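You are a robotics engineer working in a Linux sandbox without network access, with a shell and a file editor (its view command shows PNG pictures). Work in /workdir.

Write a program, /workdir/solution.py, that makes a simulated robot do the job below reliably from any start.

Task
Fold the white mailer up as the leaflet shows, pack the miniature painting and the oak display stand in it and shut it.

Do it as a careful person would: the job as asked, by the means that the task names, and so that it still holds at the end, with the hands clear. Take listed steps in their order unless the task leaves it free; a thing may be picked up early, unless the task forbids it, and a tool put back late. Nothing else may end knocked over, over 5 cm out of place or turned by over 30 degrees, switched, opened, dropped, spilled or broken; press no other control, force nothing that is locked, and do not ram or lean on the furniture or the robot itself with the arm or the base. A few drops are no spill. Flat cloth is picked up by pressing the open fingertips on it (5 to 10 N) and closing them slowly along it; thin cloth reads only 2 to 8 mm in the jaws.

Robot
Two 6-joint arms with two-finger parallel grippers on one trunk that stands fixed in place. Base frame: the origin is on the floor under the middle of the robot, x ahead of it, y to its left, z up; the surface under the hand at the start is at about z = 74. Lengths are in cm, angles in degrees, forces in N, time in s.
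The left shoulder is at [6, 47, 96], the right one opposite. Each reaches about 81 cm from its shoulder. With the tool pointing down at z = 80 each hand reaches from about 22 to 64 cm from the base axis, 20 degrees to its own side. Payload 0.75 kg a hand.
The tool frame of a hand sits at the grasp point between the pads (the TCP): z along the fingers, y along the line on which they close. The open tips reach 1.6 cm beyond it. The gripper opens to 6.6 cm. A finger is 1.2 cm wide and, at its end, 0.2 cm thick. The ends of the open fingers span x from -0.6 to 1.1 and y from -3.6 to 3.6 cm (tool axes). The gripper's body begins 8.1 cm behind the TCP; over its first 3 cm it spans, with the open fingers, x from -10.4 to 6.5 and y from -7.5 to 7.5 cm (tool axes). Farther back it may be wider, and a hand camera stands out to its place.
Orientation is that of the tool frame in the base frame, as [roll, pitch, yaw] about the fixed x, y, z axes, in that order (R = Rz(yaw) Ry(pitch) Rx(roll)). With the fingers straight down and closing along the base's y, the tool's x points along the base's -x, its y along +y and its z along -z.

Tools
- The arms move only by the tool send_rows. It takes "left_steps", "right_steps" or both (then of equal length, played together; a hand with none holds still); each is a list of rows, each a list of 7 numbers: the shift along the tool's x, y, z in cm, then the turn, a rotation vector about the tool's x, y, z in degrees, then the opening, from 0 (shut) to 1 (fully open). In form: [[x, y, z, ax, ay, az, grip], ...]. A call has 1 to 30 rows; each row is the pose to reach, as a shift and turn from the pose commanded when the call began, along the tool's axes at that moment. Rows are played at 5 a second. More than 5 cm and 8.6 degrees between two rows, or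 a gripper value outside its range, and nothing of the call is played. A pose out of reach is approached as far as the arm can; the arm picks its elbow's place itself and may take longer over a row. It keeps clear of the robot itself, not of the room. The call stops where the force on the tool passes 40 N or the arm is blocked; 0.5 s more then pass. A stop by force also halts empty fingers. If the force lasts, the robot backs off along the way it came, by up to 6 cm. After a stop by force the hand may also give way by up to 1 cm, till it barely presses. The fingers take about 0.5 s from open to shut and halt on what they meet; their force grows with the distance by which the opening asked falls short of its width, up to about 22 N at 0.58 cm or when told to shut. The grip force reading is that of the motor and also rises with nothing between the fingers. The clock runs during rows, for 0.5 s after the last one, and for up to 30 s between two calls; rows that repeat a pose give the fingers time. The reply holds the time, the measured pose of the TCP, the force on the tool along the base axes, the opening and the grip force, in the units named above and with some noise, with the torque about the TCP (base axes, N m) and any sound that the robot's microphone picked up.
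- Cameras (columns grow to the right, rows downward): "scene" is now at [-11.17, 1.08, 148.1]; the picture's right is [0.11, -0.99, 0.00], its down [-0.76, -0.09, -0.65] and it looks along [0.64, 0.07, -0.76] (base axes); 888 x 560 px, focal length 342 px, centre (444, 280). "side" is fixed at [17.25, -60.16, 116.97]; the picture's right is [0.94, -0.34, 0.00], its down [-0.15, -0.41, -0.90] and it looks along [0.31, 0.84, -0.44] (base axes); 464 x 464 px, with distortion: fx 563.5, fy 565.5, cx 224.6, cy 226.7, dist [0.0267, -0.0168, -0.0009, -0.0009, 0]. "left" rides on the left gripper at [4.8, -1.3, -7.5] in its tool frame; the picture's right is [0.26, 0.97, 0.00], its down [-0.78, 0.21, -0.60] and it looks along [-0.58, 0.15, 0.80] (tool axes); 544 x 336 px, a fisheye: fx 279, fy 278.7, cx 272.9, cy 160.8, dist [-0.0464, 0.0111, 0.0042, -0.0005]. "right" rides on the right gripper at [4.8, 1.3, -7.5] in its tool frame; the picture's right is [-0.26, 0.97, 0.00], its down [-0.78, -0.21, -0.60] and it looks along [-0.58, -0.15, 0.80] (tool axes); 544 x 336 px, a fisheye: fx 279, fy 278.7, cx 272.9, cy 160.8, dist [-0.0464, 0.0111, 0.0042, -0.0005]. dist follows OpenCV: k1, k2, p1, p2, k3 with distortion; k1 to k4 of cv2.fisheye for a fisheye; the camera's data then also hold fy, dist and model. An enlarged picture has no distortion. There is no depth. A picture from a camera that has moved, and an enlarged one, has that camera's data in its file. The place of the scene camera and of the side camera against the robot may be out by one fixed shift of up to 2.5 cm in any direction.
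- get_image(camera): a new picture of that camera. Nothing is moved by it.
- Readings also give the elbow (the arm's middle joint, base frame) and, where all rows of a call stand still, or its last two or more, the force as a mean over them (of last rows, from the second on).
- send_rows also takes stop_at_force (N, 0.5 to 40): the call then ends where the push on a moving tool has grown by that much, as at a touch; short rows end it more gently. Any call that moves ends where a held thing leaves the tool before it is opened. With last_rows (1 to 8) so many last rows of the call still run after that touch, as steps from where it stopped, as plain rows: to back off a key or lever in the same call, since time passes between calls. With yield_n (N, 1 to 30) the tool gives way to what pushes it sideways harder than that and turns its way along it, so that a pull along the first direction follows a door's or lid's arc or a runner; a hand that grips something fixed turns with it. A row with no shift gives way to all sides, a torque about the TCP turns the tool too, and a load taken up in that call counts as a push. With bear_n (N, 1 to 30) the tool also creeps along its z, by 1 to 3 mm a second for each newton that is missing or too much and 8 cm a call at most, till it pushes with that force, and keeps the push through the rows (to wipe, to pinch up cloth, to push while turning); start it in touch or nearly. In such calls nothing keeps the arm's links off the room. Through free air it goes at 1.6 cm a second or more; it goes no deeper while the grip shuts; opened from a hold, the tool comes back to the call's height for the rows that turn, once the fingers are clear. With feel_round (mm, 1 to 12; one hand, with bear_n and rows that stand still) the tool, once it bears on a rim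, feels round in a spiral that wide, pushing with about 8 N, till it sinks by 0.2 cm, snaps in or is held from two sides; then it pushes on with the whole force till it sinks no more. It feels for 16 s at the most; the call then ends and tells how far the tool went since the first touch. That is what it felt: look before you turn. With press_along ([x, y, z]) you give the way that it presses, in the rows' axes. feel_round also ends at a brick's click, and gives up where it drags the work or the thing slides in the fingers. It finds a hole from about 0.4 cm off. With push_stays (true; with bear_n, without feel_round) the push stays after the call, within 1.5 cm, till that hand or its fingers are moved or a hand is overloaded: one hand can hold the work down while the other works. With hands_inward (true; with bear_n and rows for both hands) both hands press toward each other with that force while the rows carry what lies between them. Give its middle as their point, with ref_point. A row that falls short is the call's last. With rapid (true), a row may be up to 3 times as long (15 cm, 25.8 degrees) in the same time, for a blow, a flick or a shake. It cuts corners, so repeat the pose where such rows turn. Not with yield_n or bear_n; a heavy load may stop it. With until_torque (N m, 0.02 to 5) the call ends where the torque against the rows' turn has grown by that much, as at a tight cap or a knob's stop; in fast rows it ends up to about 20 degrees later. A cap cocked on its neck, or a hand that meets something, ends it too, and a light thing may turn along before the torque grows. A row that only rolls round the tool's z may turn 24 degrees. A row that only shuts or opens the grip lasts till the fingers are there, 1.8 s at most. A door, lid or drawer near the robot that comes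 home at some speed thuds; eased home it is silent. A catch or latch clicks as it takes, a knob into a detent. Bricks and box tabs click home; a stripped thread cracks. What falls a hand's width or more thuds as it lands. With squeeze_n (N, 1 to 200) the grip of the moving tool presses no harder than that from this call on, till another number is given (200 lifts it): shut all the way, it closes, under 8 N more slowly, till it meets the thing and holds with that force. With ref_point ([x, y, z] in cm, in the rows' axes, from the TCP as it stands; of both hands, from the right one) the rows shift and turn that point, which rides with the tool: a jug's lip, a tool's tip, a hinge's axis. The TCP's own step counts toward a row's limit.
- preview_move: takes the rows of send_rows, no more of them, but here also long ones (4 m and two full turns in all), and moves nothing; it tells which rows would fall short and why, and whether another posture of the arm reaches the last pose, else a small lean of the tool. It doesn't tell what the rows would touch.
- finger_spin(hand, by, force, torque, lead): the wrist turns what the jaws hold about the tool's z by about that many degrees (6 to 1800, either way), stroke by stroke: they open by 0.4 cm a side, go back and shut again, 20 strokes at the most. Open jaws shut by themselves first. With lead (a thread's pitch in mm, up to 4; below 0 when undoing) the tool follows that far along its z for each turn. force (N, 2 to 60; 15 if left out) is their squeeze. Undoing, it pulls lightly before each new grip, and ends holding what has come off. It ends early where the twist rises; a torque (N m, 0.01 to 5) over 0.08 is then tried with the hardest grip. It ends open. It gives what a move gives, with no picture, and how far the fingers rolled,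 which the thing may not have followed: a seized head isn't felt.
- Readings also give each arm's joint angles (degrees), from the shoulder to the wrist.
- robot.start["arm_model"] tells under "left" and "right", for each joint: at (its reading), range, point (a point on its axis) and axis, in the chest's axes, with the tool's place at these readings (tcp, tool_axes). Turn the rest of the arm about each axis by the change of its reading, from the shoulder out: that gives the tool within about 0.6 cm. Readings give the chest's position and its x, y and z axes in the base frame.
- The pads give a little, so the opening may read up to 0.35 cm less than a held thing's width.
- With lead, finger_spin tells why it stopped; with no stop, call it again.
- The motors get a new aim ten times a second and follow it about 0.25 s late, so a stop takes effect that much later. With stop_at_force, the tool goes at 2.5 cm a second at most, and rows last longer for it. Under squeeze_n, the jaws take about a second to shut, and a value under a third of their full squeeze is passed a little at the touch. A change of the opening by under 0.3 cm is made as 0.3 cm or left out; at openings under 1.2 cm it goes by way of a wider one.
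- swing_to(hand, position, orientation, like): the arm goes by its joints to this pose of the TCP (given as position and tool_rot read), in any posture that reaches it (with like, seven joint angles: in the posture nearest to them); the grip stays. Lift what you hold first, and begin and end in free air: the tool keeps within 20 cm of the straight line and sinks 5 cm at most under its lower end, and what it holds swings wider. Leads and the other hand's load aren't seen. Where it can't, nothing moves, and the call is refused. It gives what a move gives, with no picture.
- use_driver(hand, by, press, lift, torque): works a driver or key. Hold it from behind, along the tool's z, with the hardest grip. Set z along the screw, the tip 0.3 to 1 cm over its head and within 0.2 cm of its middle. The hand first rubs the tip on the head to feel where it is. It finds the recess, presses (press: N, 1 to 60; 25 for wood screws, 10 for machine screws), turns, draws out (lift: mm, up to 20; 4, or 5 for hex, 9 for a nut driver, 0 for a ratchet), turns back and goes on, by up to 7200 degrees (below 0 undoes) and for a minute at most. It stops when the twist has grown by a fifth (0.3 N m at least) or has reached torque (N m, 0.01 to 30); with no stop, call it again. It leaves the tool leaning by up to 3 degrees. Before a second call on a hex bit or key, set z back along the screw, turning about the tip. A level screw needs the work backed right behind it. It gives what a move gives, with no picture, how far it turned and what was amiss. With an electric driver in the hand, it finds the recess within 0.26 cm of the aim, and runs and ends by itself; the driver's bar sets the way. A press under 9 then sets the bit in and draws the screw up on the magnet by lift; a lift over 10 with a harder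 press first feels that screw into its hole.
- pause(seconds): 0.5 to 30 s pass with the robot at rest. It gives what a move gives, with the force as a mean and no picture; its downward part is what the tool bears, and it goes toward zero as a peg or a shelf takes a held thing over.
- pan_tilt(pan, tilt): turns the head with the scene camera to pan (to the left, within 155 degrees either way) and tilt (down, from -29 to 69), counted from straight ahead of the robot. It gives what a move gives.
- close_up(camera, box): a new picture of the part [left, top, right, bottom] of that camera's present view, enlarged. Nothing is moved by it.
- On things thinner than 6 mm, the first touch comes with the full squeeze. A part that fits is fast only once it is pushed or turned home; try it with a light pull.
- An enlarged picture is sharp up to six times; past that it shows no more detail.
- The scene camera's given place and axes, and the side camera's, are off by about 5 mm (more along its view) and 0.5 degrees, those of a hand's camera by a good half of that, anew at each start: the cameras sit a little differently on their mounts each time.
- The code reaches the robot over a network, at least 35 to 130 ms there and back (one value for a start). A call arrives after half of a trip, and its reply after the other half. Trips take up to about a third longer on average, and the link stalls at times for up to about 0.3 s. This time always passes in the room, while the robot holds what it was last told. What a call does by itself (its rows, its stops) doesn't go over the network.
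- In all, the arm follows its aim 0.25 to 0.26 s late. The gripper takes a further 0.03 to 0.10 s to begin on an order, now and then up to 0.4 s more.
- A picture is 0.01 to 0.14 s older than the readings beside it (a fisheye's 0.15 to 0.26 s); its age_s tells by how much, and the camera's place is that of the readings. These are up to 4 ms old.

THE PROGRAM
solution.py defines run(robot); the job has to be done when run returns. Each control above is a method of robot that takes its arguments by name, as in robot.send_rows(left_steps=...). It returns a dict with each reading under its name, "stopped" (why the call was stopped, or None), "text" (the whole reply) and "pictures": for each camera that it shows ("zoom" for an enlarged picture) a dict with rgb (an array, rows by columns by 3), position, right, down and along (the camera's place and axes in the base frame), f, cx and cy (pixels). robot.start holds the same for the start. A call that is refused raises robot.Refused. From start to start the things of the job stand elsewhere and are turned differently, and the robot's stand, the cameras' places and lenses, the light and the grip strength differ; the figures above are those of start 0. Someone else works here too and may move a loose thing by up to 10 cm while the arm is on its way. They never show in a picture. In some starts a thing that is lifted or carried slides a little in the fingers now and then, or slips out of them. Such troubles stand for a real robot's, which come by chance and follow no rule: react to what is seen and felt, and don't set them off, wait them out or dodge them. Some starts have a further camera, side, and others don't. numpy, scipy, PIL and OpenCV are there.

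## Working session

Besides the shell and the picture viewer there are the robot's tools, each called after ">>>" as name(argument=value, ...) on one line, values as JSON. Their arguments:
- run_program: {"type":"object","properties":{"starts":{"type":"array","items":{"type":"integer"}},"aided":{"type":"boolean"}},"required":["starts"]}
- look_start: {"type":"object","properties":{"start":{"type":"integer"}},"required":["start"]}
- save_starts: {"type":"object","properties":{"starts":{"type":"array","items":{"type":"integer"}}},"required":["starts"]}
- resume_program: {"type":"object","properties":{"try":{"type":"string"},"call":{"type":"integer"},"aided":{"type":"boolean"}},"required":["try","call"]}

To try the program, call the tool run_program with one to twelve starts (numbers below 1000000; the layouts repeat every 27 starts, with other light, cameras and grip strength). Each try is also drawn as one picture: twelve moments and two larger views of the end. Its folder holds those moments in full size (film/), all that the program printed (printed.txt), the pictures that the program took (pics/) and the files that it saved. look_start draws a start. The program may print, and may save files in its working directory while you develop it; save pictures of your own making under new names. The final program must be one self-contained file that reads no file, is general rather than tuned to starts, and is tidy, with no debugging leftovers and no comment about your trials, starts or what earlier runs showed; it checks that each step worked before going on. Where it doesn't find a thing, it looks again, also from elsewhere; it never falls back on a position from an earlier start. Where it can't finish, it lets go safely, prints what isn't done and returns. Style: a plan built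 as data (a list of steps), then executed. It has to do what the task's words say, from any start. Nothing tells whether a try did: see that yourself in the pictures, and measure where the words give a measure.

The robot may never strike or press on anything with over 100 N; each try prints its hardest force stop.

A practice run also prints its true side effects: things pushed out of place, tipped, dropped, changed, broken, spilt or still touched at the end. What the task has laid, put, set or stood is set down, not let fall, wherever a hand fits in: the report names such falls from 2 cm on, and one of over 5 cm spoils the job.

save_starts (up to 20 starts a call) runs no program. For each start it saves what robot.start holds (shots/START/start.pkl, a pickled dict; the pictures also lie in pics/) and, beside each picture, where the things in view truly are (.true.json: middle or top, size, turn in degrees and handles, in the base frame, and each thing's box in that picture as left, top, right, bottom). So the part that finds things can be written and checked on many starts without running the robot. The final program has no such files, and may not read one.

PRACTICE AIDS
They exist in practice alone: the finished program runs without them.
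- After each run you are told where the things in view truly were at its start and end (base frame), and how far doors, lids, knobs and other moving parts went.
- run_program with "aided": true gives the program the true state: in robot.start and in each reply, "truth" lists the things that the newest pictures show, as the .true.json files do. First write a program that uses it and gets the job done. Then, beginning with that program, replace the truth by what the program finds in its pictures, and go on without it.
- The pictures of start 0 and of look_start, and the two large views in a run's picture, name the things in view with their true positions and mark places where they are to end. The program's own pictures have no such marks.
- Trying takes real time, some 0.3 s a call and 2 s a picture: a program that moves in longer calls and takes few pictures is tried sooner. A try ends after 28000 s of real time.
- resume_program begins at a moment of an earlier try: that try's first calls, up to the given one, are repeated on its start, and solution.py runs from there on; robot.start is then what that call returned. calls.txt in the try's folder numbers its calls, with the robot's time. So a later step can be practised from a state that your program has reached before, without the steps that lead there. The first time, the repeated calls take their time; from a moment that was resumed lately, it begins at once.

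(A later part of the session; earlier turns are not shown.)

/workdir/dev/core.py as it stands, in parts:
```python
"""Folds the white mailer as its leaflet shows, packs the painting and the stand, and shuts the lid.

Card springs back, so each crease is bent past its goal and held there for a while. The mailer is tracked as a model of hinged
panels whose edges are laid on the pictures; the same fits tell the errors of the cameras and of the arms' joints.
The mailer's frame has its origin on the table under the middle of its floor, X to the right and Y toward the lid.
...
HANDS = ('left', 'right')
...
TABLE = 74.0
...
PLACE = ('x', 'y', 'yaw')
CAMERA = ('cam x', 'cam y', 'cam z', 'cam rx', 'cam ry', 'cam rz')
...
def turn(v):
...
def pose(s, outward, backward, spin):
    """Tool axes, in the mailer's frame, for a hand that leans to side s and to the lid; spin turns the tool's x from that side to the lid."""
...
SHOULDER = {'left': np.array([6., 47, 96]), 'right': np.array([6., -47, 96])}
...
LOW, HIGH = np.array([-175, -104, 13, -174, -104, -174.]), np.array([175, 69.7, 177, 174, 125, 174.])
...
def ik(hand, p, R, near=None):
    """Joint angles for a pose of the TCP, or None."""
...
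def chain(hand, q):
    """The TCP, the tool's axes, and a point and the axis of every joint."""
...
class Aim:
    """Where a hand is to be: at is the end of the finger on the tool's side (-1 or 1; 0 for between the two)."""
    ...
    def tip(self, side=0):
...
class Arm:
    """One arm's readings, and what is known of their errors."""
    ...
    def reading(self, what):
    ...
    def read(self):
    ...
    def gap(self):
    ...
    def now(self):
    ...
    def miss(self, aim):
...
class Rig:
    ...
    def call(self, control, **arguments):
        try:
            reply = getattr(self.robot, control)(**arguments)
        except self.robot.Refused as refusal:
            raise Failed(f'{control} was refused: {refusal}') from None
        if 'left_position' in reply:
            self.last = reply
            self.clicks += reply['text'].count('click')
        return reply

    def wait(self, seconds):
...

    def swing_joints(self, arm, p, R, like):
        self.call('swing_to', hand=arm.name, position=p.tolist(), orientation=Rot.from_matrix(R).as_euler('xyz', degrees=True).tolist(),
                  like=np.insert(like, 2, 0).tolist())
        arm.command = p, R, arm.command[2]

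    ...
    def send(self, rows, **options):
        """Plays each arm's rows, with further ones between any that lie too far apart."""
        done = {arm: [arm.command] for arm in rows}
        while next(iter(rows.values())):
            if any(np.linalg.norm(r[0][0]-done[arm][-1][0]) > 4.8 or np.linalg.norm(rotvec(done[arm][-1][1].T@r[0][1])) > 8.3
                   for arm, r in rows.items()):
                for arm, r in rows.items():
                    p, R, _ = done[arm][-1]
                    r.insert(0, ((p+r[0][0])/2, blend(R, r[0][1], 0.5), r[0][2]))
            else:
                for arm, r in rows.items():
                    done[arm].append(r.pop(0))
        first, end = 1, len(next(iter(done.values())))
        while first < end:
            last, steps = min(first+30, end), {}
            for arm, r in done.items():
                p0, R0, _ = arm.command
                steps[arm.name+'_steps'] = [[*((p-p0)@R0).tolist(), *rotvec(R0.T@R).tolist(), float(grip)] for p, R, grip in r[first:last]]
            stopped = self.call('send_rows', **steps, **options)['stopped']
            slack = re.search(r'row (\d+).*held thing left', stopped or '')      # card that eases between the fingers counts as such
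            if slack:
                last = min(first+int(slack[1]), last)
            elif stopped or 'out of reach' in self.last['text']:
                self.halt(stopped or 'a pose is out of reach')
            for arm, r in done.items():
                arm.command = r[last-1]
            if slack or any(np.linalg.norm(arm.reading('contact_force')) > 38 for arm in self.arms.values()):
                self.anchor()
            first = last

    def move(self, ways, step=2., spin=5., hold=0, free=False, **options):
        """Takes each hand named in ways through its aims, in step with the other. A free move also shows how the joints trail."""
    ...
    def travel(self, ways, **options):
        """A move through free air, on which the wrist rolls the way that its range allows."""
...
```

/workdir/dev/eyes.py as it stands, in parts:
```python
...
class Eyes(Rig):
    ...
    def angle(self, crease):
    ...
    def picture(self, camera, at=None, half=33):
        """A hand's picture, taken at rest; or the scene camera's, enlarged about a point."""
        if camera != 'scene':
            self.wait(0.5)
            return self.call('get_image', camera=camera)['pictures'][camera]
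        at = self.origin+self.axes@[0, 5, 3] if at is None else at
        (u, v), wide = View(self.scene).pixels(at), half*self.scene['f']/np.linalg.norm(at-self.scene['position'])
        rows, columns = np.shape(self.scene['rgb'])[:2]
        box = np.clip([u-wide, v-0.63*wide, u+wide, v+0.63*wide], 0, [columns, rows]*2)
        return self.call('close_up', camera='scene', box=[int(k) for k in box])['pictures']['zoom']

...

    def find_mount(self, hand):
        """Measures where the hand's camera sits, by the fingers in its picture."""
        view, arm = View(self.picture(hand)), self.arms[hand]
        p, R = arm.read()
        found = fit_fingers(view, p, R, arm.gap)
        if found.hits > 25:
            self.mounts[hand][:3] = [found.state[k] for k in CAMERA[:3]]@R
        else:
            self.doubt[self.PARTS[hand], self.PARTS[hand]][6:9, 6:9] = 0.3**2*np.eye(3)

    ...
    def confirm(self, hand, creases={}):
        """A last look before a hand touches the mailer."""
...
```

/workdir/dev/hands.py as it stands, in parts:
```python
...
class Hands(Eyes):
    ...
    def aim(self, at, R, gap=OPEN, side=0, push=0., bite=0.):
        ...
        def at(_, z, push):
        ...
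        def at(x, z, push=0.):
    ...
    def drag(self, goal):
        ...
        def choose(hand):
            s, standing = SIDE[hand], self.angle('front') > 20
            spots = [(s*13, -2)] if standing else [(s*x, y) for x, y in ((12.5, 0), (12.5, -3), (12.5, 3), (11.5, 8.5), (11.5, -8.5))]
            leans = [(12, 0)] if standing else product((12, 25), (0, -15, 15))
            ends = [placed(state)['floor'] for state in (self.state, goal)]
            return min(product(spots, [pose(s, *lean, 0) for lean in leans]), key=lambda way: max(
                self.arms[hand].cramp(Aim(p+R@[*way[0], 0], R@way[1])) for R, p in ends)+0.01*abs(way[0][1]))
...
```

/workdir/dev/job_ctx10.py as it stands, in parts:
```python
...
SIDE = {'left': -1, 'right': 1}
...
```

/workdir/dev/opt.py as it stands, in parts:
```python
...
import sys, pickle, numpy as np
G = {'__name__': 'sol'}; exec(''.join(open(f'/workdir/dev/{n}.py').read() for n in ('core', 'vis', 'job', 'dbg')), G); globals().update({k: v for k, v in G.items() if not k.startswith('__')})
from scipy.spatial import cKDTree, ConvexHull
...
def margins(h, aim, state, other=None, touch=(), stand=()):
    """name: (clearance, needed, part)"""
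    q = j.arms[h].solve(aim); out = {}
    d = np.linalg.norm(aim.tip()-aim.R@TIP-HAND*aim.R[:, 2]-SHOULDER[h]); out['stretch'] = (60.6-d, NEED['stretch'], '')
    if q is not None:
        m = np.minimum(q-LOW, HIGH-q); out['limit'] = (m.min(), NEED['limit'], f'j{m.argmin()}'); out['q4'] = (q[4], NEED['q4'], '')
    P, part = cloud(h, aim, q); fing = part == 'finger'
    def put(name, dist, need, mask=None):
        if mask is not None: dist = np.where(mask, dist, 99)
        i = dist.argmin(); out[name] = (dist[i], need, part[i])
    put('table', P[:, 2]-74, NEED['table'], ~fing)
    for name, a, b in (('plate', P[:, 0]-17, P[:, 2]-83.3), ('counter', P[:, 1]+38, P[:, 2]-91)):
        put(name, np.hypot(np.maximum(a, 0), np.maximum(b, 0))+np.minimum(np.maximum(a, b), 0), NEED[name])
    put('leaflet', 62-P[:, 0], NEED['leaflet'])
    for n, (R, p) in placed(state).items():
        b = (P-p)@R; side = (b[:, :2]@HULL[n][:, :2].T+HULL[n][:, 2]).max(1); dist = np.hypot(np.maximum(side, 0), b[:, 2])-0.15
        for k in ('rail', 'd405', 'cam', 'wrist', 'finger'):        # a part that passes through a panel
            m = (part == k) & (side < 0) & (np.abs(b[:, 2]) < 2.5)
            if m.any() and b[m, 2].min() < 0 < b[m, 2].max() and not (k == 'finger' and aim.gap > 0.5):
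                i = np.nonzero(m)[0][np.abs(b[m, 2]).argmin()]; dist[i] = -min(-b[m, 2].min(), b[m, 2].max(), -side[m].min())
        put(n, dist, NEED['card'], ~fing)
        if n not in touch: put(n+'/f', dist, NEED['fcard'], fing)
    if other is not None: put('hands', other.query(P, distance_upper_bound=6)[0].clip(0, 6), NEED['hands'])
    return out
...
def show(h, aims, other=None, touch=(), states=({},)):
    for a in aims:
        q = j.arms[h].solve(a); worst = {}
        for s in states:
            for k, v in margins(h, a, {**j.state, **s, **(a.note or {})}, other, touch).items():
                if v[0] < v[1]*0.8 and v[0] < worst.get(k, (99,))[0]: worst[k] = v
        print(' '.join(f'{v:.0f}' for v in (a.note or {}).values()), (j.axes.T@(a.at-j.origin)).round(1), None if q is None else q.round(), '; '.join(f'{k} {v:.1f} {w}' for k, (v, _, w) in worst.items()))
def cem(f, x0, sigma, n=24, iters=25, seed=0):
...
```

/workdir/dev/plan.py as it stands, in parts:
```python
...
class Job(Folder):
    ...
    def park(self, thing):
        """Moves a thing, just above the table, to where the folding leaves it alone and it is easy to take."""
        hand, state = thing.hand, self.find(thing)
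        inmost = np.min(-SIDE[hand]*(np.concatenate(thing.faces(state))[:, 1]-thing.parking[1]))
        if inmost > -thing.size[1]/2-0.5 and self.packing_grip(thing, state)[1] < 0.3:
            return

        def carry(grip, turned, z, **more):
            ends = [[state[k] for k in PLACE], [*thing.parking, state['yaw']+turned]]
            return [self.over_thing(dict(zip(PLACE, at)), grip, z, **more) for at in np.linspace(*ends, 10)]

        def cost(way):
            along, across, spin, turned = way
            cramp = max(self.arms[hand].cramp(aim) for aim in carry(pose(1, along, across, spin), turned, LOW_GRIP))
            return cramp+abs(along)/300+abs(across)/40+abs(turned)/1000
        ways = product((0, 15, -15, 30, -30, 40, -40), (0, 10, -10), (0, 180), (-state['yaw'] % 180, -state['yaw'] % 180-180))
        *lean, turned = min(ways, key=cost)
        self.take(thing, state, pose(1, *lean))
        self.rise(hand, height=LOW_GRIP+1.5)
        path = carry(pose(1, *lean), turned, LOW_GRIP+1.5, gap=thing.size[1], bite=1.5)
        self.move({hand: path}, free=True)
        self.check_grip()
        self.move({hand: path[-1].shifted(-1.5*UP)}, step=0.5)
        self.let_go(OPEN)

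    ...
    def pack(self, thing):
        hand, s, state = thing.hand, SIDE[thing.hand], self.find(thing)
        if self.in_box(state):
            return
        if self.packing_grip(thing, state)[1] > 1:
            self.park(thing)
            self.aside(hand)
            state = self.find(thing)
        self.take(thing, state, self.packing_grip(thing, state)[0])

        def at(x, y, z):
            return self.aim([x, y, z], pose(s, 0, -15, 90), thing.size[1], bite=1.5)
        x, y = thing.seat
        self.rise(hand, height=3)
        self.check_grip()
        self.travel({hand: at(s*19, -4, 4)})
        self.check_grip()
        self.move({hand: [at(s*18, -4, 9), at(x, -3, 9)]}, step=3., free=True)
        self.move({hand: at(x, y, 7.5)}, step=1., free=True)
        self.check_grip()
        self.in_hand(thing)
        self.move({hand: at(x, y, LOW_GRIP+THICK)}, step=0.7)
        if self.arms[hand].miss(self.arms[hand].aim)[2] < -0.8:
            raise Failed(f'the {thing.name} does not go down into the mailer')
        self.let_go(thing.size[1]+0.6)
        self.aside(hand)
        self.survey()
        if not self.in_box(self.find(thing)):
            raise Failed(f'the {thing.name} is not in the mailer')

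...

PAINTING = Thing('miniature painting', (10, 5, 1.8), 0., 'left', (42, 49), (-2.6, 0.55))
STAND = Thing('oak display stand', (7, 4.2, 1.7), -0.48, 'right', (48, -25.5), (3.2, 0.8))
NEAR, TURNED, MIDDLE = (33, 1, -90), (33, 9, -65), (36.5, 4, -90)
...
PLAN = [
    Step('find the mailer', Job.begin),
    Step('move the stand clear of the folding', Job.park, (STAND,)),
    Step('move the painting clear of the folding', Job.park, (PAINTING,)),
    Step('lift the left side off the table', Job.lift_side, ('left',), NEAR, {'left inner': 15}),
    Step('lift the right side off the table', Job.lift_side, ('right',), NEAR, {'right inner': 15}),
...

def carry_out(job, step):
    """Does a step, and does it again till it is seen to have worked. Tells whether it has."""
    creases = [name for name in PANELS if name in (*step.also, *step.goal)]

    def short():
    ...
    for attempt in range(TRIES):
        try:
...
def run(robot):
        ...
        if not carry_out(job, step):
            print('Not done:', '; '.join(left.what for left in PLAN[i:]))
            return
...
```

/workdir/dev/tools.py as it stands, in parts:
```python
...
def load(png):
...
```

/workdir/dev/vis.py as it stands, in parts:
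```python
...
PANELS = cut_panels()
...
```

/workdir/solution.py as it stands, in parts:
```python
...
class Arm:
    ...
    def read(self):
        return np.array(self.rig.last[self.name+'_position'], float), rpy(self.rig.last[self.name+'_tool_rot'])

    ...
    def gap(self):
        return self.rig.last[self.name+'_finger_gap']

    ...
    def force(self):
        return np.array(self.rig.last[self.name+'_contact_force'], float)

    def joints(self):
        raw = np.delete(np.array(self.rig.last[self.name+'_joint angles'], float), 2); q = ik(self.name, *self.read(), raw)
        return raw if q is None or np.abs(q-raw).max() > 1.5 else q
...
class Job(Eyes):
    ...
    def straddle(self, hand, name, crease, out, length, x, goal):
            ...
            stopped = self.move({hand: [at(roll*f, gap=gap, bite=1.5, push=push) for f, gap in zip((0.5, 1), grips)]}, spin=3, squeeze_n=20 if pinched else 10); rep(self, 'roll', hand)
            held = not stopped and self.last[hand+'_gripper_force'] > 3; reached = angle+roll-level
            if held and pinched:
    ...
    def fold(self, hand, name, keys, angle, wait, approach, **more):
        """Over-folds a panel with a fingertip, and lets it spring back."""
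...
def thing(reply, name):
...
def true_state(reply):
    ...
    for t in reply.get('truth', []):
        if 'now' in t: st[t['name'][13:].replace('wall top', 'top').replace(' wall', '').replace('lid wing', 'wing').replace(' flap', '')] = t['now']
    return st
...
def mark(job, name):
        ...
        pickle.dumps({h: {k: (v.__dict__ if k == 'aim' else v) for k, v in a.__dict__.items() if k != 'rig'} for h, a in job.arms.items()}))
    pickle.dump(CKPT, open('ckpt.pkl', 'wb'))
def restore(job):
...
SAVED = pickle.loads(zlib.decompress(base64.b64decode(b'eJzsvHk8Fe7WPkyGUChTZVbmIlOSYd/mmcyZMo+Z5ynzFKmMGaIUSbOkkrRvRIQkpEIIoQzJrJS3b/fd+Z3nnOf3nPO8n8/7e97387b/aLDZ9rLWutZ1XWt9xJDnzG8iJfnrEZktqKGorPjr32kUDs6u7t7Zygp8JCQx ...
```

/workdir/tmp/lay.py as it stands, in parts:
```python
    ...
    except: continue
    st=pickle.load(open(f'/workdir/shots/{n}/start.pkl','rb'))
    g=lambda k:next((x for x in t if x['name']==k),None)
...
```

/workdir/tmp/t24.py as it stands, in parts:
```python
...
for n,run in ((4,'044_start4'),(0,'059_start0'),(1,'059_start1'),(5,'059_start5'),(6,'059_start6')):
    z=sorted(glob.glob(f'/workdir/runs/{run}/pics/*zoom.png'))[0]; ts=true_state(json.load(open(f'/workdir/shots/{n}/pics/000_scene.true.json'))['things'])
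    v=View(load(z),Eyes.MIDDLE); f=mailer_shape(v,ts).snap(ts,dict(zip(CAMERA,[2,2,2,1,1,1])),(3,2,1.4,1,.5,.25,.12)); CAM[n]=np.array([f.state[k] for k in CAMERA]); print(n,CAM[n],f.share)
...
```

```bash
cd /workdir; python3 - <<'EOF'
p='/workdir/dev/plan.py'; s=open(p).read()
s=s.replace("if inmost > -thing.size[1]/2-0.5 and","if inmost > -2 and")
s=s.replace("""        self.move({hand: [at(s*18, -4, 9), at(x, -3, 9)]}, step=3., free=True)
        self.move({hand: at(x, y, 7.5)}, step=1., free=True)
""","""        self.move({hand: at(s*14, -3, 9)}, step=3., free=True)
        self.confirm(hand)
        self.move({hand: at(x, -2, 8.5)}, free=True)
        self.move({hand: at(x, y, 7.5)}, step=1., free=True)
""").replace("self.travel({hand: at(s*19, -4, 4)})","self.travel({hand: at(s*21, -4, 4)})").replace("self.move({hand: at(s*14, -3, 9)}, step=3., free=True)","self.move({hand: [at(s*18, -4, 8.5), at(s*13, -3, 9)]}, step=3., free=True)")
open(p,'w').write(s)
EOF
cat > dev/dbg.py <<'EOF'


# ---- debugging aids (never in the final file)
import pickle, builtins, sys, traceback
say = builtins.print
def log(*a):
    with open('log.txt', 'a') as f: say(*a, file=f)
def print(*a): say(*a); log('#', *a)
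np.set_printoptions(precision=2, suppress=True, linewidth=200)
def vec(v, n=2): return ','.join(f'{c:.{n}f}' for c in v)
def abbr(name): return ''.join({'left': 'L', 'right': 'R', 'front': 'f', 'back': 'b', 'ear': 'E', 'outer': 'out', 'inner': 'in', 'wing': 'W'}.get(w, w) for w in name.split())
TRUE, SHOWN, ITEMS = {}, {}, {}
def absorb(reply):
    for t in reply.get('truth', []):
        if t['name'] == 'white mailer': TRUE.update(x=t['centre'][0], y=t['centre'][1], yaw=t['yaw'], tilt=t['tilt'])
        elif 'now' in t: TRUE[t['name'][13:].replace('wall top', 'top').replace(' wall', '').replace('lid wing', 'wing').replace(' flap', '')] = t['now']
        elif t['name'] in ('miniature painting', 'oak display stand'): ITEMS[t['name']] = t
def brief():
    out = []
    if 'x' in TRUE:
        b = np.array([TRUE['x'], TRUE['y'], TRUE['yaw']/5, TRUE['tilt']/3])
        if np.abs(b-SHOWN.get('box', 99)).max() > 0.19: SHOWN['box'] = b; out.append(f"box {TRUE['x']},{TRUE['y']},{TRUE['yaw']:.0f}"+(f" tilt{TRUE['tilt']}" if TRUE['tilt'] else ''))
    out += [f'{abbr(k)}={v:.0f}' for k, v in sorted(TRUE.items()) if k in PANELS and abs(v-SHOWN.get(k, 0)) > 1.5 and not SHOWN.update({k: v})]
    for k, t in ITEMS.items():
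        b = np.array([*t['centre'], t['yaw']/10, t['tilt']/10])
        if np.abs(b-SHOWN.get(k, 999)).max() > 0.15: SHOWN[k] = b; out.append(f"{k.split()[-1]} {vec(t['centre'], 1)},{t['yaw']:.0f}"+(f" tilt{t['tilt']}" if t['tilt'] else ''))
    return ' '.join(out)
def wrap(cls, name):
    def deco(f):
        old = getattr(cls, name); setattr(cls, name, lambda self, *a, **k: f(old, self, *a, **k))
    return deco
def caller():
    f = sys._getframe(2); names = []
    while f and len(names) < 2:
        if f.f_code.co_name not in ('<lambda>', '_', 'travel', 'move', '<dictcomp>', 'run', 'carry_out'): names.append(f.f_code.co_name+(f':{f.f_lineno-f.f_code.co_firstlineno}' if not names else ''))
        f = f.f_back
    return '<'.join(names[:1])
@wrap(Rig, 'call')
def _(old, self, control, **k):
    r = old(self, control, **k); absorb(r)
    notes = [l[:170] for l in r.get('text', '').split('\n') if 'heard' in l or 'stopped in' in l or 'out of reach' in l or 'left the tool' in l]
    if notes or r.get('stopped'): log('  !', control, notes or r['stopped'][:170])
    if r.get('pictures') and control in ('get_image', 'close_up'): self.shots = getattr(self, 'shots', 0)+1
    return r
def hands(job, names):
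    out = []
    for h in names:
        a = job.arms[h]; n = a.now(); B, o = (job.axes, job.origin) if job.state else (np.eye(3), np.zeros(3))
        out.append(f"{h[0]} {vec((n.tip(a.aim.side)-o)@B)} m{vec(a.miss(a.aim)@B, 1)} gap{a.gap} g{a.squeeze:.0f} F{vec(a.reading('contact_force')@B, 0)}")
    return ' | '.join(out)
@wrap(Rig, 'move')
def _(old, self, ways, **k):
    who = caller()
    try: old(self, ways, **k)
    finally: log(f"{self.last['time']:.0f}", who, hands(self, ways), brief())
@wrap(Rig, 'wait')
def _(old, self, seconds):
    old(self, seconds)
    if seconds > 1: log('  wait', brief())
LAST = {}
@wrap(Shape, 'snap')
def _(old, self, *a):
    LAST['fit'] = f = old(self, *a); LAST['best'] = max(f.hits, LAST.get('best', 0))
    if f.hits == LAST['best']: LAST['top'] = (f.hits, f.share, [f.state.get(k, 0) for k in CAMERA])
    return f
@wrap(Eyes, 'look')
def _(old, self, camera, creases={}, picture=None):
    LAST['best'] = 0; ok = old(self, camera, creases, picture); hits, share, err = LAST['top']
    log(f"  look#{self.shots} {camera} {'ok' if ok else 'NO'} {hits} {share:.2f} err {vec(err)} at {vec([self.state[k] for k in PLACE])}"
        + (f" off {vec([self.state[k]-TRUE[k] for k in PLACE], 1)}" if 'x' in TRUE else ''),
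        *(f"{abbr(k)}={self.state.get(k, 0):.0f}/{TRUE.get(k, np.nan):.0f}" for k in creases))
    return ok
@wrap(Eyes, 'picture')
def _(old, self, camera, *a):
    p = old(self, camera, *a)
    SHOTS[self.shots] = dict(camera=camera, state=dict(self.state), true=dict(TRUE), items=dict(ITEMS), job=snapshot(self), last={k: v for k, v in self.last.items() if k not in ('pictures', 'text', 'truth')})
    return p
@wrap(Eyes, 'touched')
def _(old, self, hand, height):
    a = self.arms[hand]; z = a.now().tip(a.aim.side)[2]; old(self, hand, height); log(f'  touched {hand} {z-TABLE:.2f} -> {a.now().tip(a.aim.side)[2]-TABLE:.2f}')
@wrap(Eyes, 'find_mount')
def _(old, self, hand):
    old(self, hand); log('  mount', hand, LAST['fit'].hits, self.mounts[hand][:3])
@wrap(Eyes, 'spot')
def _(old, self, thing, camera, near=None):
    st = old(self, thing, camera, near); t = ITEMS.get(thing.name)
    log(f'  spot#{self.shots} {thing.name.split()[-1]} {camera}', st and f"{vec([st[k] for k in PLACE])} {LAST['fit'].hits} {LAST['fit'].share:.2f}", t and f"true {vec(t['centre'], 1)},{t['yaw']:.0f}")
    return st
SHOTS, CKPT = {}, {}
def snapshot(job):
    return pickle.dumps(({k: v for k, v in job.__dict__.items() if k not in ('robot', 'last', 'arms', 'scene', 'load')},
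                         job.scene and {k: v for k, v in job.scene.items() if k != 'rgb'},
                         {h: {k: (v.__dict__ if k == 'aim' else v) for k, v in a.__dict__.items() if k != 'rig'} for h, a in job.arms.items()}))
def restore(job, raw):
    own, scene, arms = pickle.loads(raw); job.__dict__.update(own); job.scene = scene and {**scene, 'rgb': np.zeros((560, 888, 3))}
    for h, d in arms.items(): job.arms[h].__dict__.update({**d, 'aim': Aim(**d['aim'])})
def run(robot):
    job = Job(robot); first = 0; absorb(robot.start)
    if robot.start['time'] > 0.05:
        t = min(SAVED, key=lambda k: abs(k-robot.start['time'])); first, raw = SAVED[t]; restore(job, raw); job.shots = 0
        CKPT.update({k: v for k, v in SAVED.items() if k <= t}); log('resumed', t, robot.start['time'])
    try:
        for i, step in list(enumerate(PLAN))[first:globals().get('UNTIL')]:
            job.wait(0.5); CKPT[round(job.last['time'], 1)] = (i, snapshot(job)); pickle.dump(CKPT, open('ckpt.pkl', 'wb')); log('==', i, step.what, f"t={job.last['time']:.0f}")
            if not carry_out(job, step):
                print('Not done:', i, step.what); break
        else:
            print('All done.'); job.wait(0.5); CKPT[round(job.last['time'], 1)] = (i+1, snapshot(job))
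        if job.state: job.picture('scene', None, 20)
    except Exception:
        print(traceback.format_exc()[-900:])
    finally:
        pickle.dump(SHOTS, open('shots.pkl', 'wb')); pickle.dump(CKPT, open('ckpt.pkl', 'wb'))
        log('end', ' '.join(f'{abbr(k)}={v:.0f}' for k, v in TRUE.items()))
EOF
cat > dev/mk.sh <<'EOF'
#!/bin/sh
# mk.sh final | mk.sh dev ['extra python'] [RUN_START]: builds solution.py; with RUN_START (e.g. 061_start4) embeds its checkpoints
cd /workdir; cat dev/core.py dev/vis.py dev/eyes.py dev/hands.py dev/fold.py dev/plan.py > solution.py
[ "$1" = dev ] && { cat dev/dbg.py >> solution.py; echo "$2" >> solution.py; }
[ -n "$3" ] && python3 - $3 <<'P'
import sys,pickle,base64,zlib
d='/workdir/runs/'+sys.argv[1]; raw=open(d+'/ckpt.pkl','rb').read(); ck=pickle.loads(raw)
open('/workdir/solution.py','a').write(f"\nimport base64, zlib\nSAVED = pickle.loads(zlib.decompress(base64.b64decode({base64.b64encode(zlib.compress(raw))!r})))\n")
calls=[l.split() for l in open(d+'/calls.txt') if l[0].isdigit()]
print(sys.argv[1], '; '.join(f"{v[0]}@{min((c for c in calls if 'pause' in ' '.join(c)),key=lambda c:abs(float(c[1])-t))[0]}" for t,v in list(ck.items())))
P
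python3 -m py_compile solution.py
EOF
cp dev/mock.py dev/mock_ctx10.py
cat > dev/mock.py <<'EOF'
"""mock.py starts [first step [last]]: runs the final build on an ideal arm; prints reach, joint margins and clearances per step."""
import sys, pickle, json, numpy as np
from scipy.spatial import cKDTree
G = {'__name__': 'sol'}; exec(''.join(open(f'/workdir/dev/{n}.py').read() for n in ('core', 'vis', 'eyes', 'hands', 'fold', 'plan')), G); globals().update({k: v for k, v in G.items() if not k.startswith('__')})
def boxpts(x, y, b, d=1.0):
    g = np.stack(np.meshgrid(*[np.linspace(u, v, max(2, int(abs(v-u)/d)+1)) for u, v in (x, y, b)]), -1).reshape(-1, 3); g[:, 2] = 1.62-g[:, 2]; return g
BODYPTS = {h: dict(rail=boxpts((-3.2, 3.2), (-7.5, 7.5), (8.8, 11.8), 1.5), d405=boxpts((-10.4, -3), (-2.5, 2.5), (11, 15.5), 1.5),
    cam=boxpts((3, 6.5), (-3, .5) if h == 'left' else (-.5, 3), (9, 11), 1.5), wrist=boxpts((-2.8, 2.8), (-2.8, 2.8), (11.8, 24), 2)) for h in HANDS}
class Mock:
    class Refused(Exception): pass
    def __init__(s, st):
        s.start = st; s.t = 0; s.pose = {h: (np.array(st[h+'_position']), Rot.from_euler('xyz', st[h+'_tool_rot'], degrees=True).as_matrix()) for h in HANDS}; s.gap = dict.fromkeys(HANDS, 6.6)
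        s.q = {h: np.delete(np.array(st[h+'_joint angles'], float), 2) for h in HANDS}; s.worst = {}; s.job = None; s.on = True
    def reply(s):
        r = dict(time=s.t, stopped=None, text='click', pictures={'scene': {}})
        for h in HANDS:
            r.update({h+'_position': s.pose[h][0], h+'_tool_rot': Rot.from_matrix(s.pose[h][1]).as_euler('xyz', degrees=True), h+'_finger_gap': s.gap[h], h+'_joint angles': np.insert(s.q[h], 2, 0), h+'_contact_force': [0, 0, 0], h+'_gripper_force': 5})
        return r
    def note(s, key, v, what=''):
        if v < s.worst.get(key, (1e9,))[0]:
            f = sys._getframe(); 
            while f.f_code.co_filename != '<string>' or f.f_code.co_name in ('call', 'send', 'move', 'travel', 'swing', 'swing_joints'): f = f.f_back
            s.worst[key] = (v, f'{what}@{f.f_code.co_name}:{f.f_lineno-f.f_code.co_firstlineno}')
    def check(s):
        pts = {h: {k: v@s.pose[h][1].T+s.pose[h][0] for k, v in BODYPTS[h].items()} for h in HANDS}
        for h in HANDS:
            j = chain(h, s.q[h])[2]; line = np.concatenate([np.linspace(j[1], j[2], 8), np.linspace(j[2], j[3], 10)])
            pts[h]['arm'] = (line[:, None]+3.5*np.array([[1, 0, 0], [-1, 0, 0], [0, 1, 0], [0, -1, 0], [0, 0, 1], [0, 0, -1]])).reshape(-1, 3)[18:]
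            q = s.q[h]; m = np.minimum(q-LOW, HIGH-q); s.note(h[0]+' limit', m.min(), f'j{m.argmin()}'); s.note(h[0]+' q4', abs(q[4]))
            s.note(h[0]+' stretch', 60.6-np.linalg.norm(j[3]-SHOULDER[h]))
            for k, P in pts[h].items():
                s.note(h[0]+' table', P[:, 2].min()-74, k)
                s.note(h[0]+' plate', np.hypot(np.maximum(P[:, 0]-17, 0), np.maximum(P[:, 2]-83.3, 0)).min(), k)
                s.note(h[0]+' counter', np.hypot(np.maximum(P[:, 1]+38, 0), np.maximum(P[:, 2]-91, 0)).min(), k)
                s.note(h[0]+' leaflet', np.hypot(np.maximum(62-P[:, 0], 0), np.maximum(np.abs(P[:, 1]-11)-21, 0)).min(), k)
        A, B = (np.concatenate(list(pts[h].values())) for h in HANDS); s.note('hands', cKDTree(A).query(B)[0].min())
    def send_rows(s, left_steps=None, right_steps=None, **o):
        st = {h: (r, *s.pose[h]) for h, r in (('left', left_steps), ('right', right_steps)) if r}
        n = len(next(iter(st.values()))[0])
        for i in range(n):
            for h, (r, p, R) in st.items():
                s.pose[h] = (p+R@r[i][:3], R@turn(r[i][3:6])); s.q[h] = ik(h, *s.pose[h], s.q[h]); s.gap[h] = NOTED[h][-1].gap
            if s.on and (i % 2 or i == n-1): s.check()
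        s.t += n*0.2+0.5; return s.reply()
    def swing_to(s, hand, position, orientation, like):
        q0, q1 = s.q[hand], ik(hand, np.array(position), Rot.from_euler('xyz', orientation, degrees=True).as_matrix(), np.delete(np.array(like), 2))
        for f in np.linspace(0.1, 1, 10):
            s.q[hand] = q0+f*(q1-q0); s.pose[hand] = chain(hand, s.q[hand])[:2]
            if s.on: s.check()
        s.t += 2; return s.reply()
    def get_image(s, camera): return s.reply()
    def pan_tilt(s, **k): return s.reply()
    def pause(s, seconds): s.t += seconds; return s.reply()
G['SAG'][:] = 0; G['LAG'][:] = 0; G['STIFF'][:] = 1e9
NOTED = {}; _rows = Arm.rows
def rows(self, aims): NOTED[self.name] = aims; return _rows(self, aims)
Arm.rows = rows
for k in ('look', 'measure', 'find_mount', 'touched', 'picture', 'confirm', 'in_hand'): setattr(Job, k, lambda *a, **k: True)
def search_mailer(j, camera): j.state = dict(WORLD['white mailer'])
def spot(j, thing, camera, near=None): return dict(WORLD[thing.name])
_let = Job.let_go
def let_go(j, gap):
    a = j.arms[j.load.hand].aim; WORLD[j.load.name] = dict(x=a.at[0], y=a.at[1], yaw=np.degrees(np.arctan2(-a.R[0, 1], a.R[1, 1]))); _let(j, gap)
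Job.search_mailer, Job.spot, Job.let_go = search_mailer, spot, let_go
LIM = {'limit': 6, 'q4': 12, 'stretch': 2.5, 'table': 1.2, 'plate': 1.5, 'counter': 2, 'leaflet': 2, 'hands': 2.5}
first, last = (int(sys.argv[2]) if len(sys.argv) > 2 else 0), (int(sys.argv[3]) if len(sys.argv) > 3 else 99)
for n in (sys.argv[1].split(',') if sys.argv[1] != 'all' else [k for k in range(27) if k != 14]):
    st = pickle.load(open(f'/workdir/shots/{n}/start.pkl', 'rb')); truth = json.load(open(f'/workdir/shots/{n}/pics/000_scene.true.json'))
    if isinstance(truth, dict): truth = next(v for v in truth.values() if isinstance(v, list))
    WORLD = {t['name']: dict(x=t['centre'][0], y=t['centre'][1], yaw=t['yaw']) for t in truth if 'centre' in t and 'yaw' in t}
    if not all(k in WORLD for k in ('white mailer', 'miniature painting', 'oak display stand')): print(n, 'hidden'); continue
    m = Mock(st); j = m.job = Job(m)
    for i, step in enumerate(PLAN[:last+1]):
        m.on = i >= first; m.worst = {}; ok = carry_out(j, step)
        notes = '; '.join(f'{k} {v:.1f} {w}' for k, (v, w) in m.worst.items() if v < LIM[k.split()[-1]])
        if notes or not ok: print(f'start {n} step {i} t={m.t:.0f}:', notes)
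        if not ok: break
    print(f'start {n} total {m.t:.0f}') if last == 99 else None
EOF
sh dev/mk.sh dev; time python3 dev/mock.py 4
```

```text
start 4 step 6 t=262: l table 0.7 rail@straddle:23; l plate 1.5 rail@straddle:16
start 4 step 8 t=389: l plate 0.0 rail@land:3; l leaflet 0.6 rail@fold_back:7
start 4 step 11 t=607: hands 1.9 @pinch:1
start 4 step 12 t=655: r counter 1.5 rail@raise_side:5; hands 2.3 @roll_side:11
start 4 step 16 t=816: r q4 1.1 @bend_wing:10
start 4 step 17 t=867: l q4 4.9 @bend_wing:10
start 4 total 956
real	0m4.558s
user	0m4.510s
sys	0m0.103s
```

```bash
cd /workdir; python3 - <<'EOF'
p='/workdir/dev/hands.py'; s=open(p).read()
s=s.replace("""            s, standing = SIDE[hand], self.angle('front') > 20
            spots = [(s*13, -2)] if standing else [(s*x, y) for x, y in ((12.5, 0), (12.5, -3), (12.5, 3), (11.5, 8.5), (11.5, -8.5))]
            leans = [(12, 0)] if standing else product((12, 25), (0, -15, 15))
""","""            s, standing = SIDE[hand], self.angle('front') > 20
            spots = [(s*13, -2), (s*12.5, 0), (s*12.5, -3), (s*12.5, 3), (s*11.5, 8.5), (s*11.5, -8.5)]
            spots = spots[:1 if self.angle('back') > 66 else 2 if standing else None]
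            leans = [(12, 0)] if standing else product((12, 25), (0, -15, 15))
""")
open(p,'w').write(s)
import json
t=json.load(open('/workdir/shots/4/pics/000_scene.true.json'))
print([x['name'] for x in (t if isinstance(t,list) else next(v for v in t.values() if isinstance(v,list)))])
EOF
time python3 dev/mock.py all 0 3
```

```text
['white mailer', 'miniature painting', 'white mailer inside', 'oak display stand', 'white mailer right wall top', 'white mailer right outer wall', 'white mailer right inner wall', 'white mailer right back ear', 'white mailer right front ear', 'white mailer right lid wing', 'white mailer back wall', 'white mailer front wall', 'white mailer lid', 'white mailer left front ear', 'white mailer left inner wall', 'white mailer left wall top']
start 0 step 0 t=42: r stretch 1.7 @anchor:4
start 1 step 0 t=42: r stretch 0.5 @anchor:4
start 2 step 0 t=42: r stretch 2.3 @anchor:4
start 3 step 1 t=66: r leaflet 1.3 d405@take:2
start 6 step 0 t=42: r stretch 1.8 @anchor:4
start 7 step 0 t=42: r stretch 2.3 @anchor:4
start 8 step 0 t=42: r stretch 1.7 @anchor:4
start 9 step 0 t=42: r stretch 2.1 @anchor:4
start 11 step 0 t=42: r stretch 1.7 @anchor:4
start 13 step 0 t=42: r stretch 2.5 @anchor:4
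start 18 step 0 t=42: r stretch 1.9 @anchor:4
start 20 step 0 t=42: r stretch 1.3 @anchor:4
start 24 step 0 t=42: r stretch 1.8 @anchor:4
start 25 step 0 t=42: r stretch 2.3 @anchor:4
real	0m20.583s
user	0m20.418s
sys	0m0.150s
```

```bash
cd /workdir
sh dev/mk.sh dev
```

```text
(no output)
```

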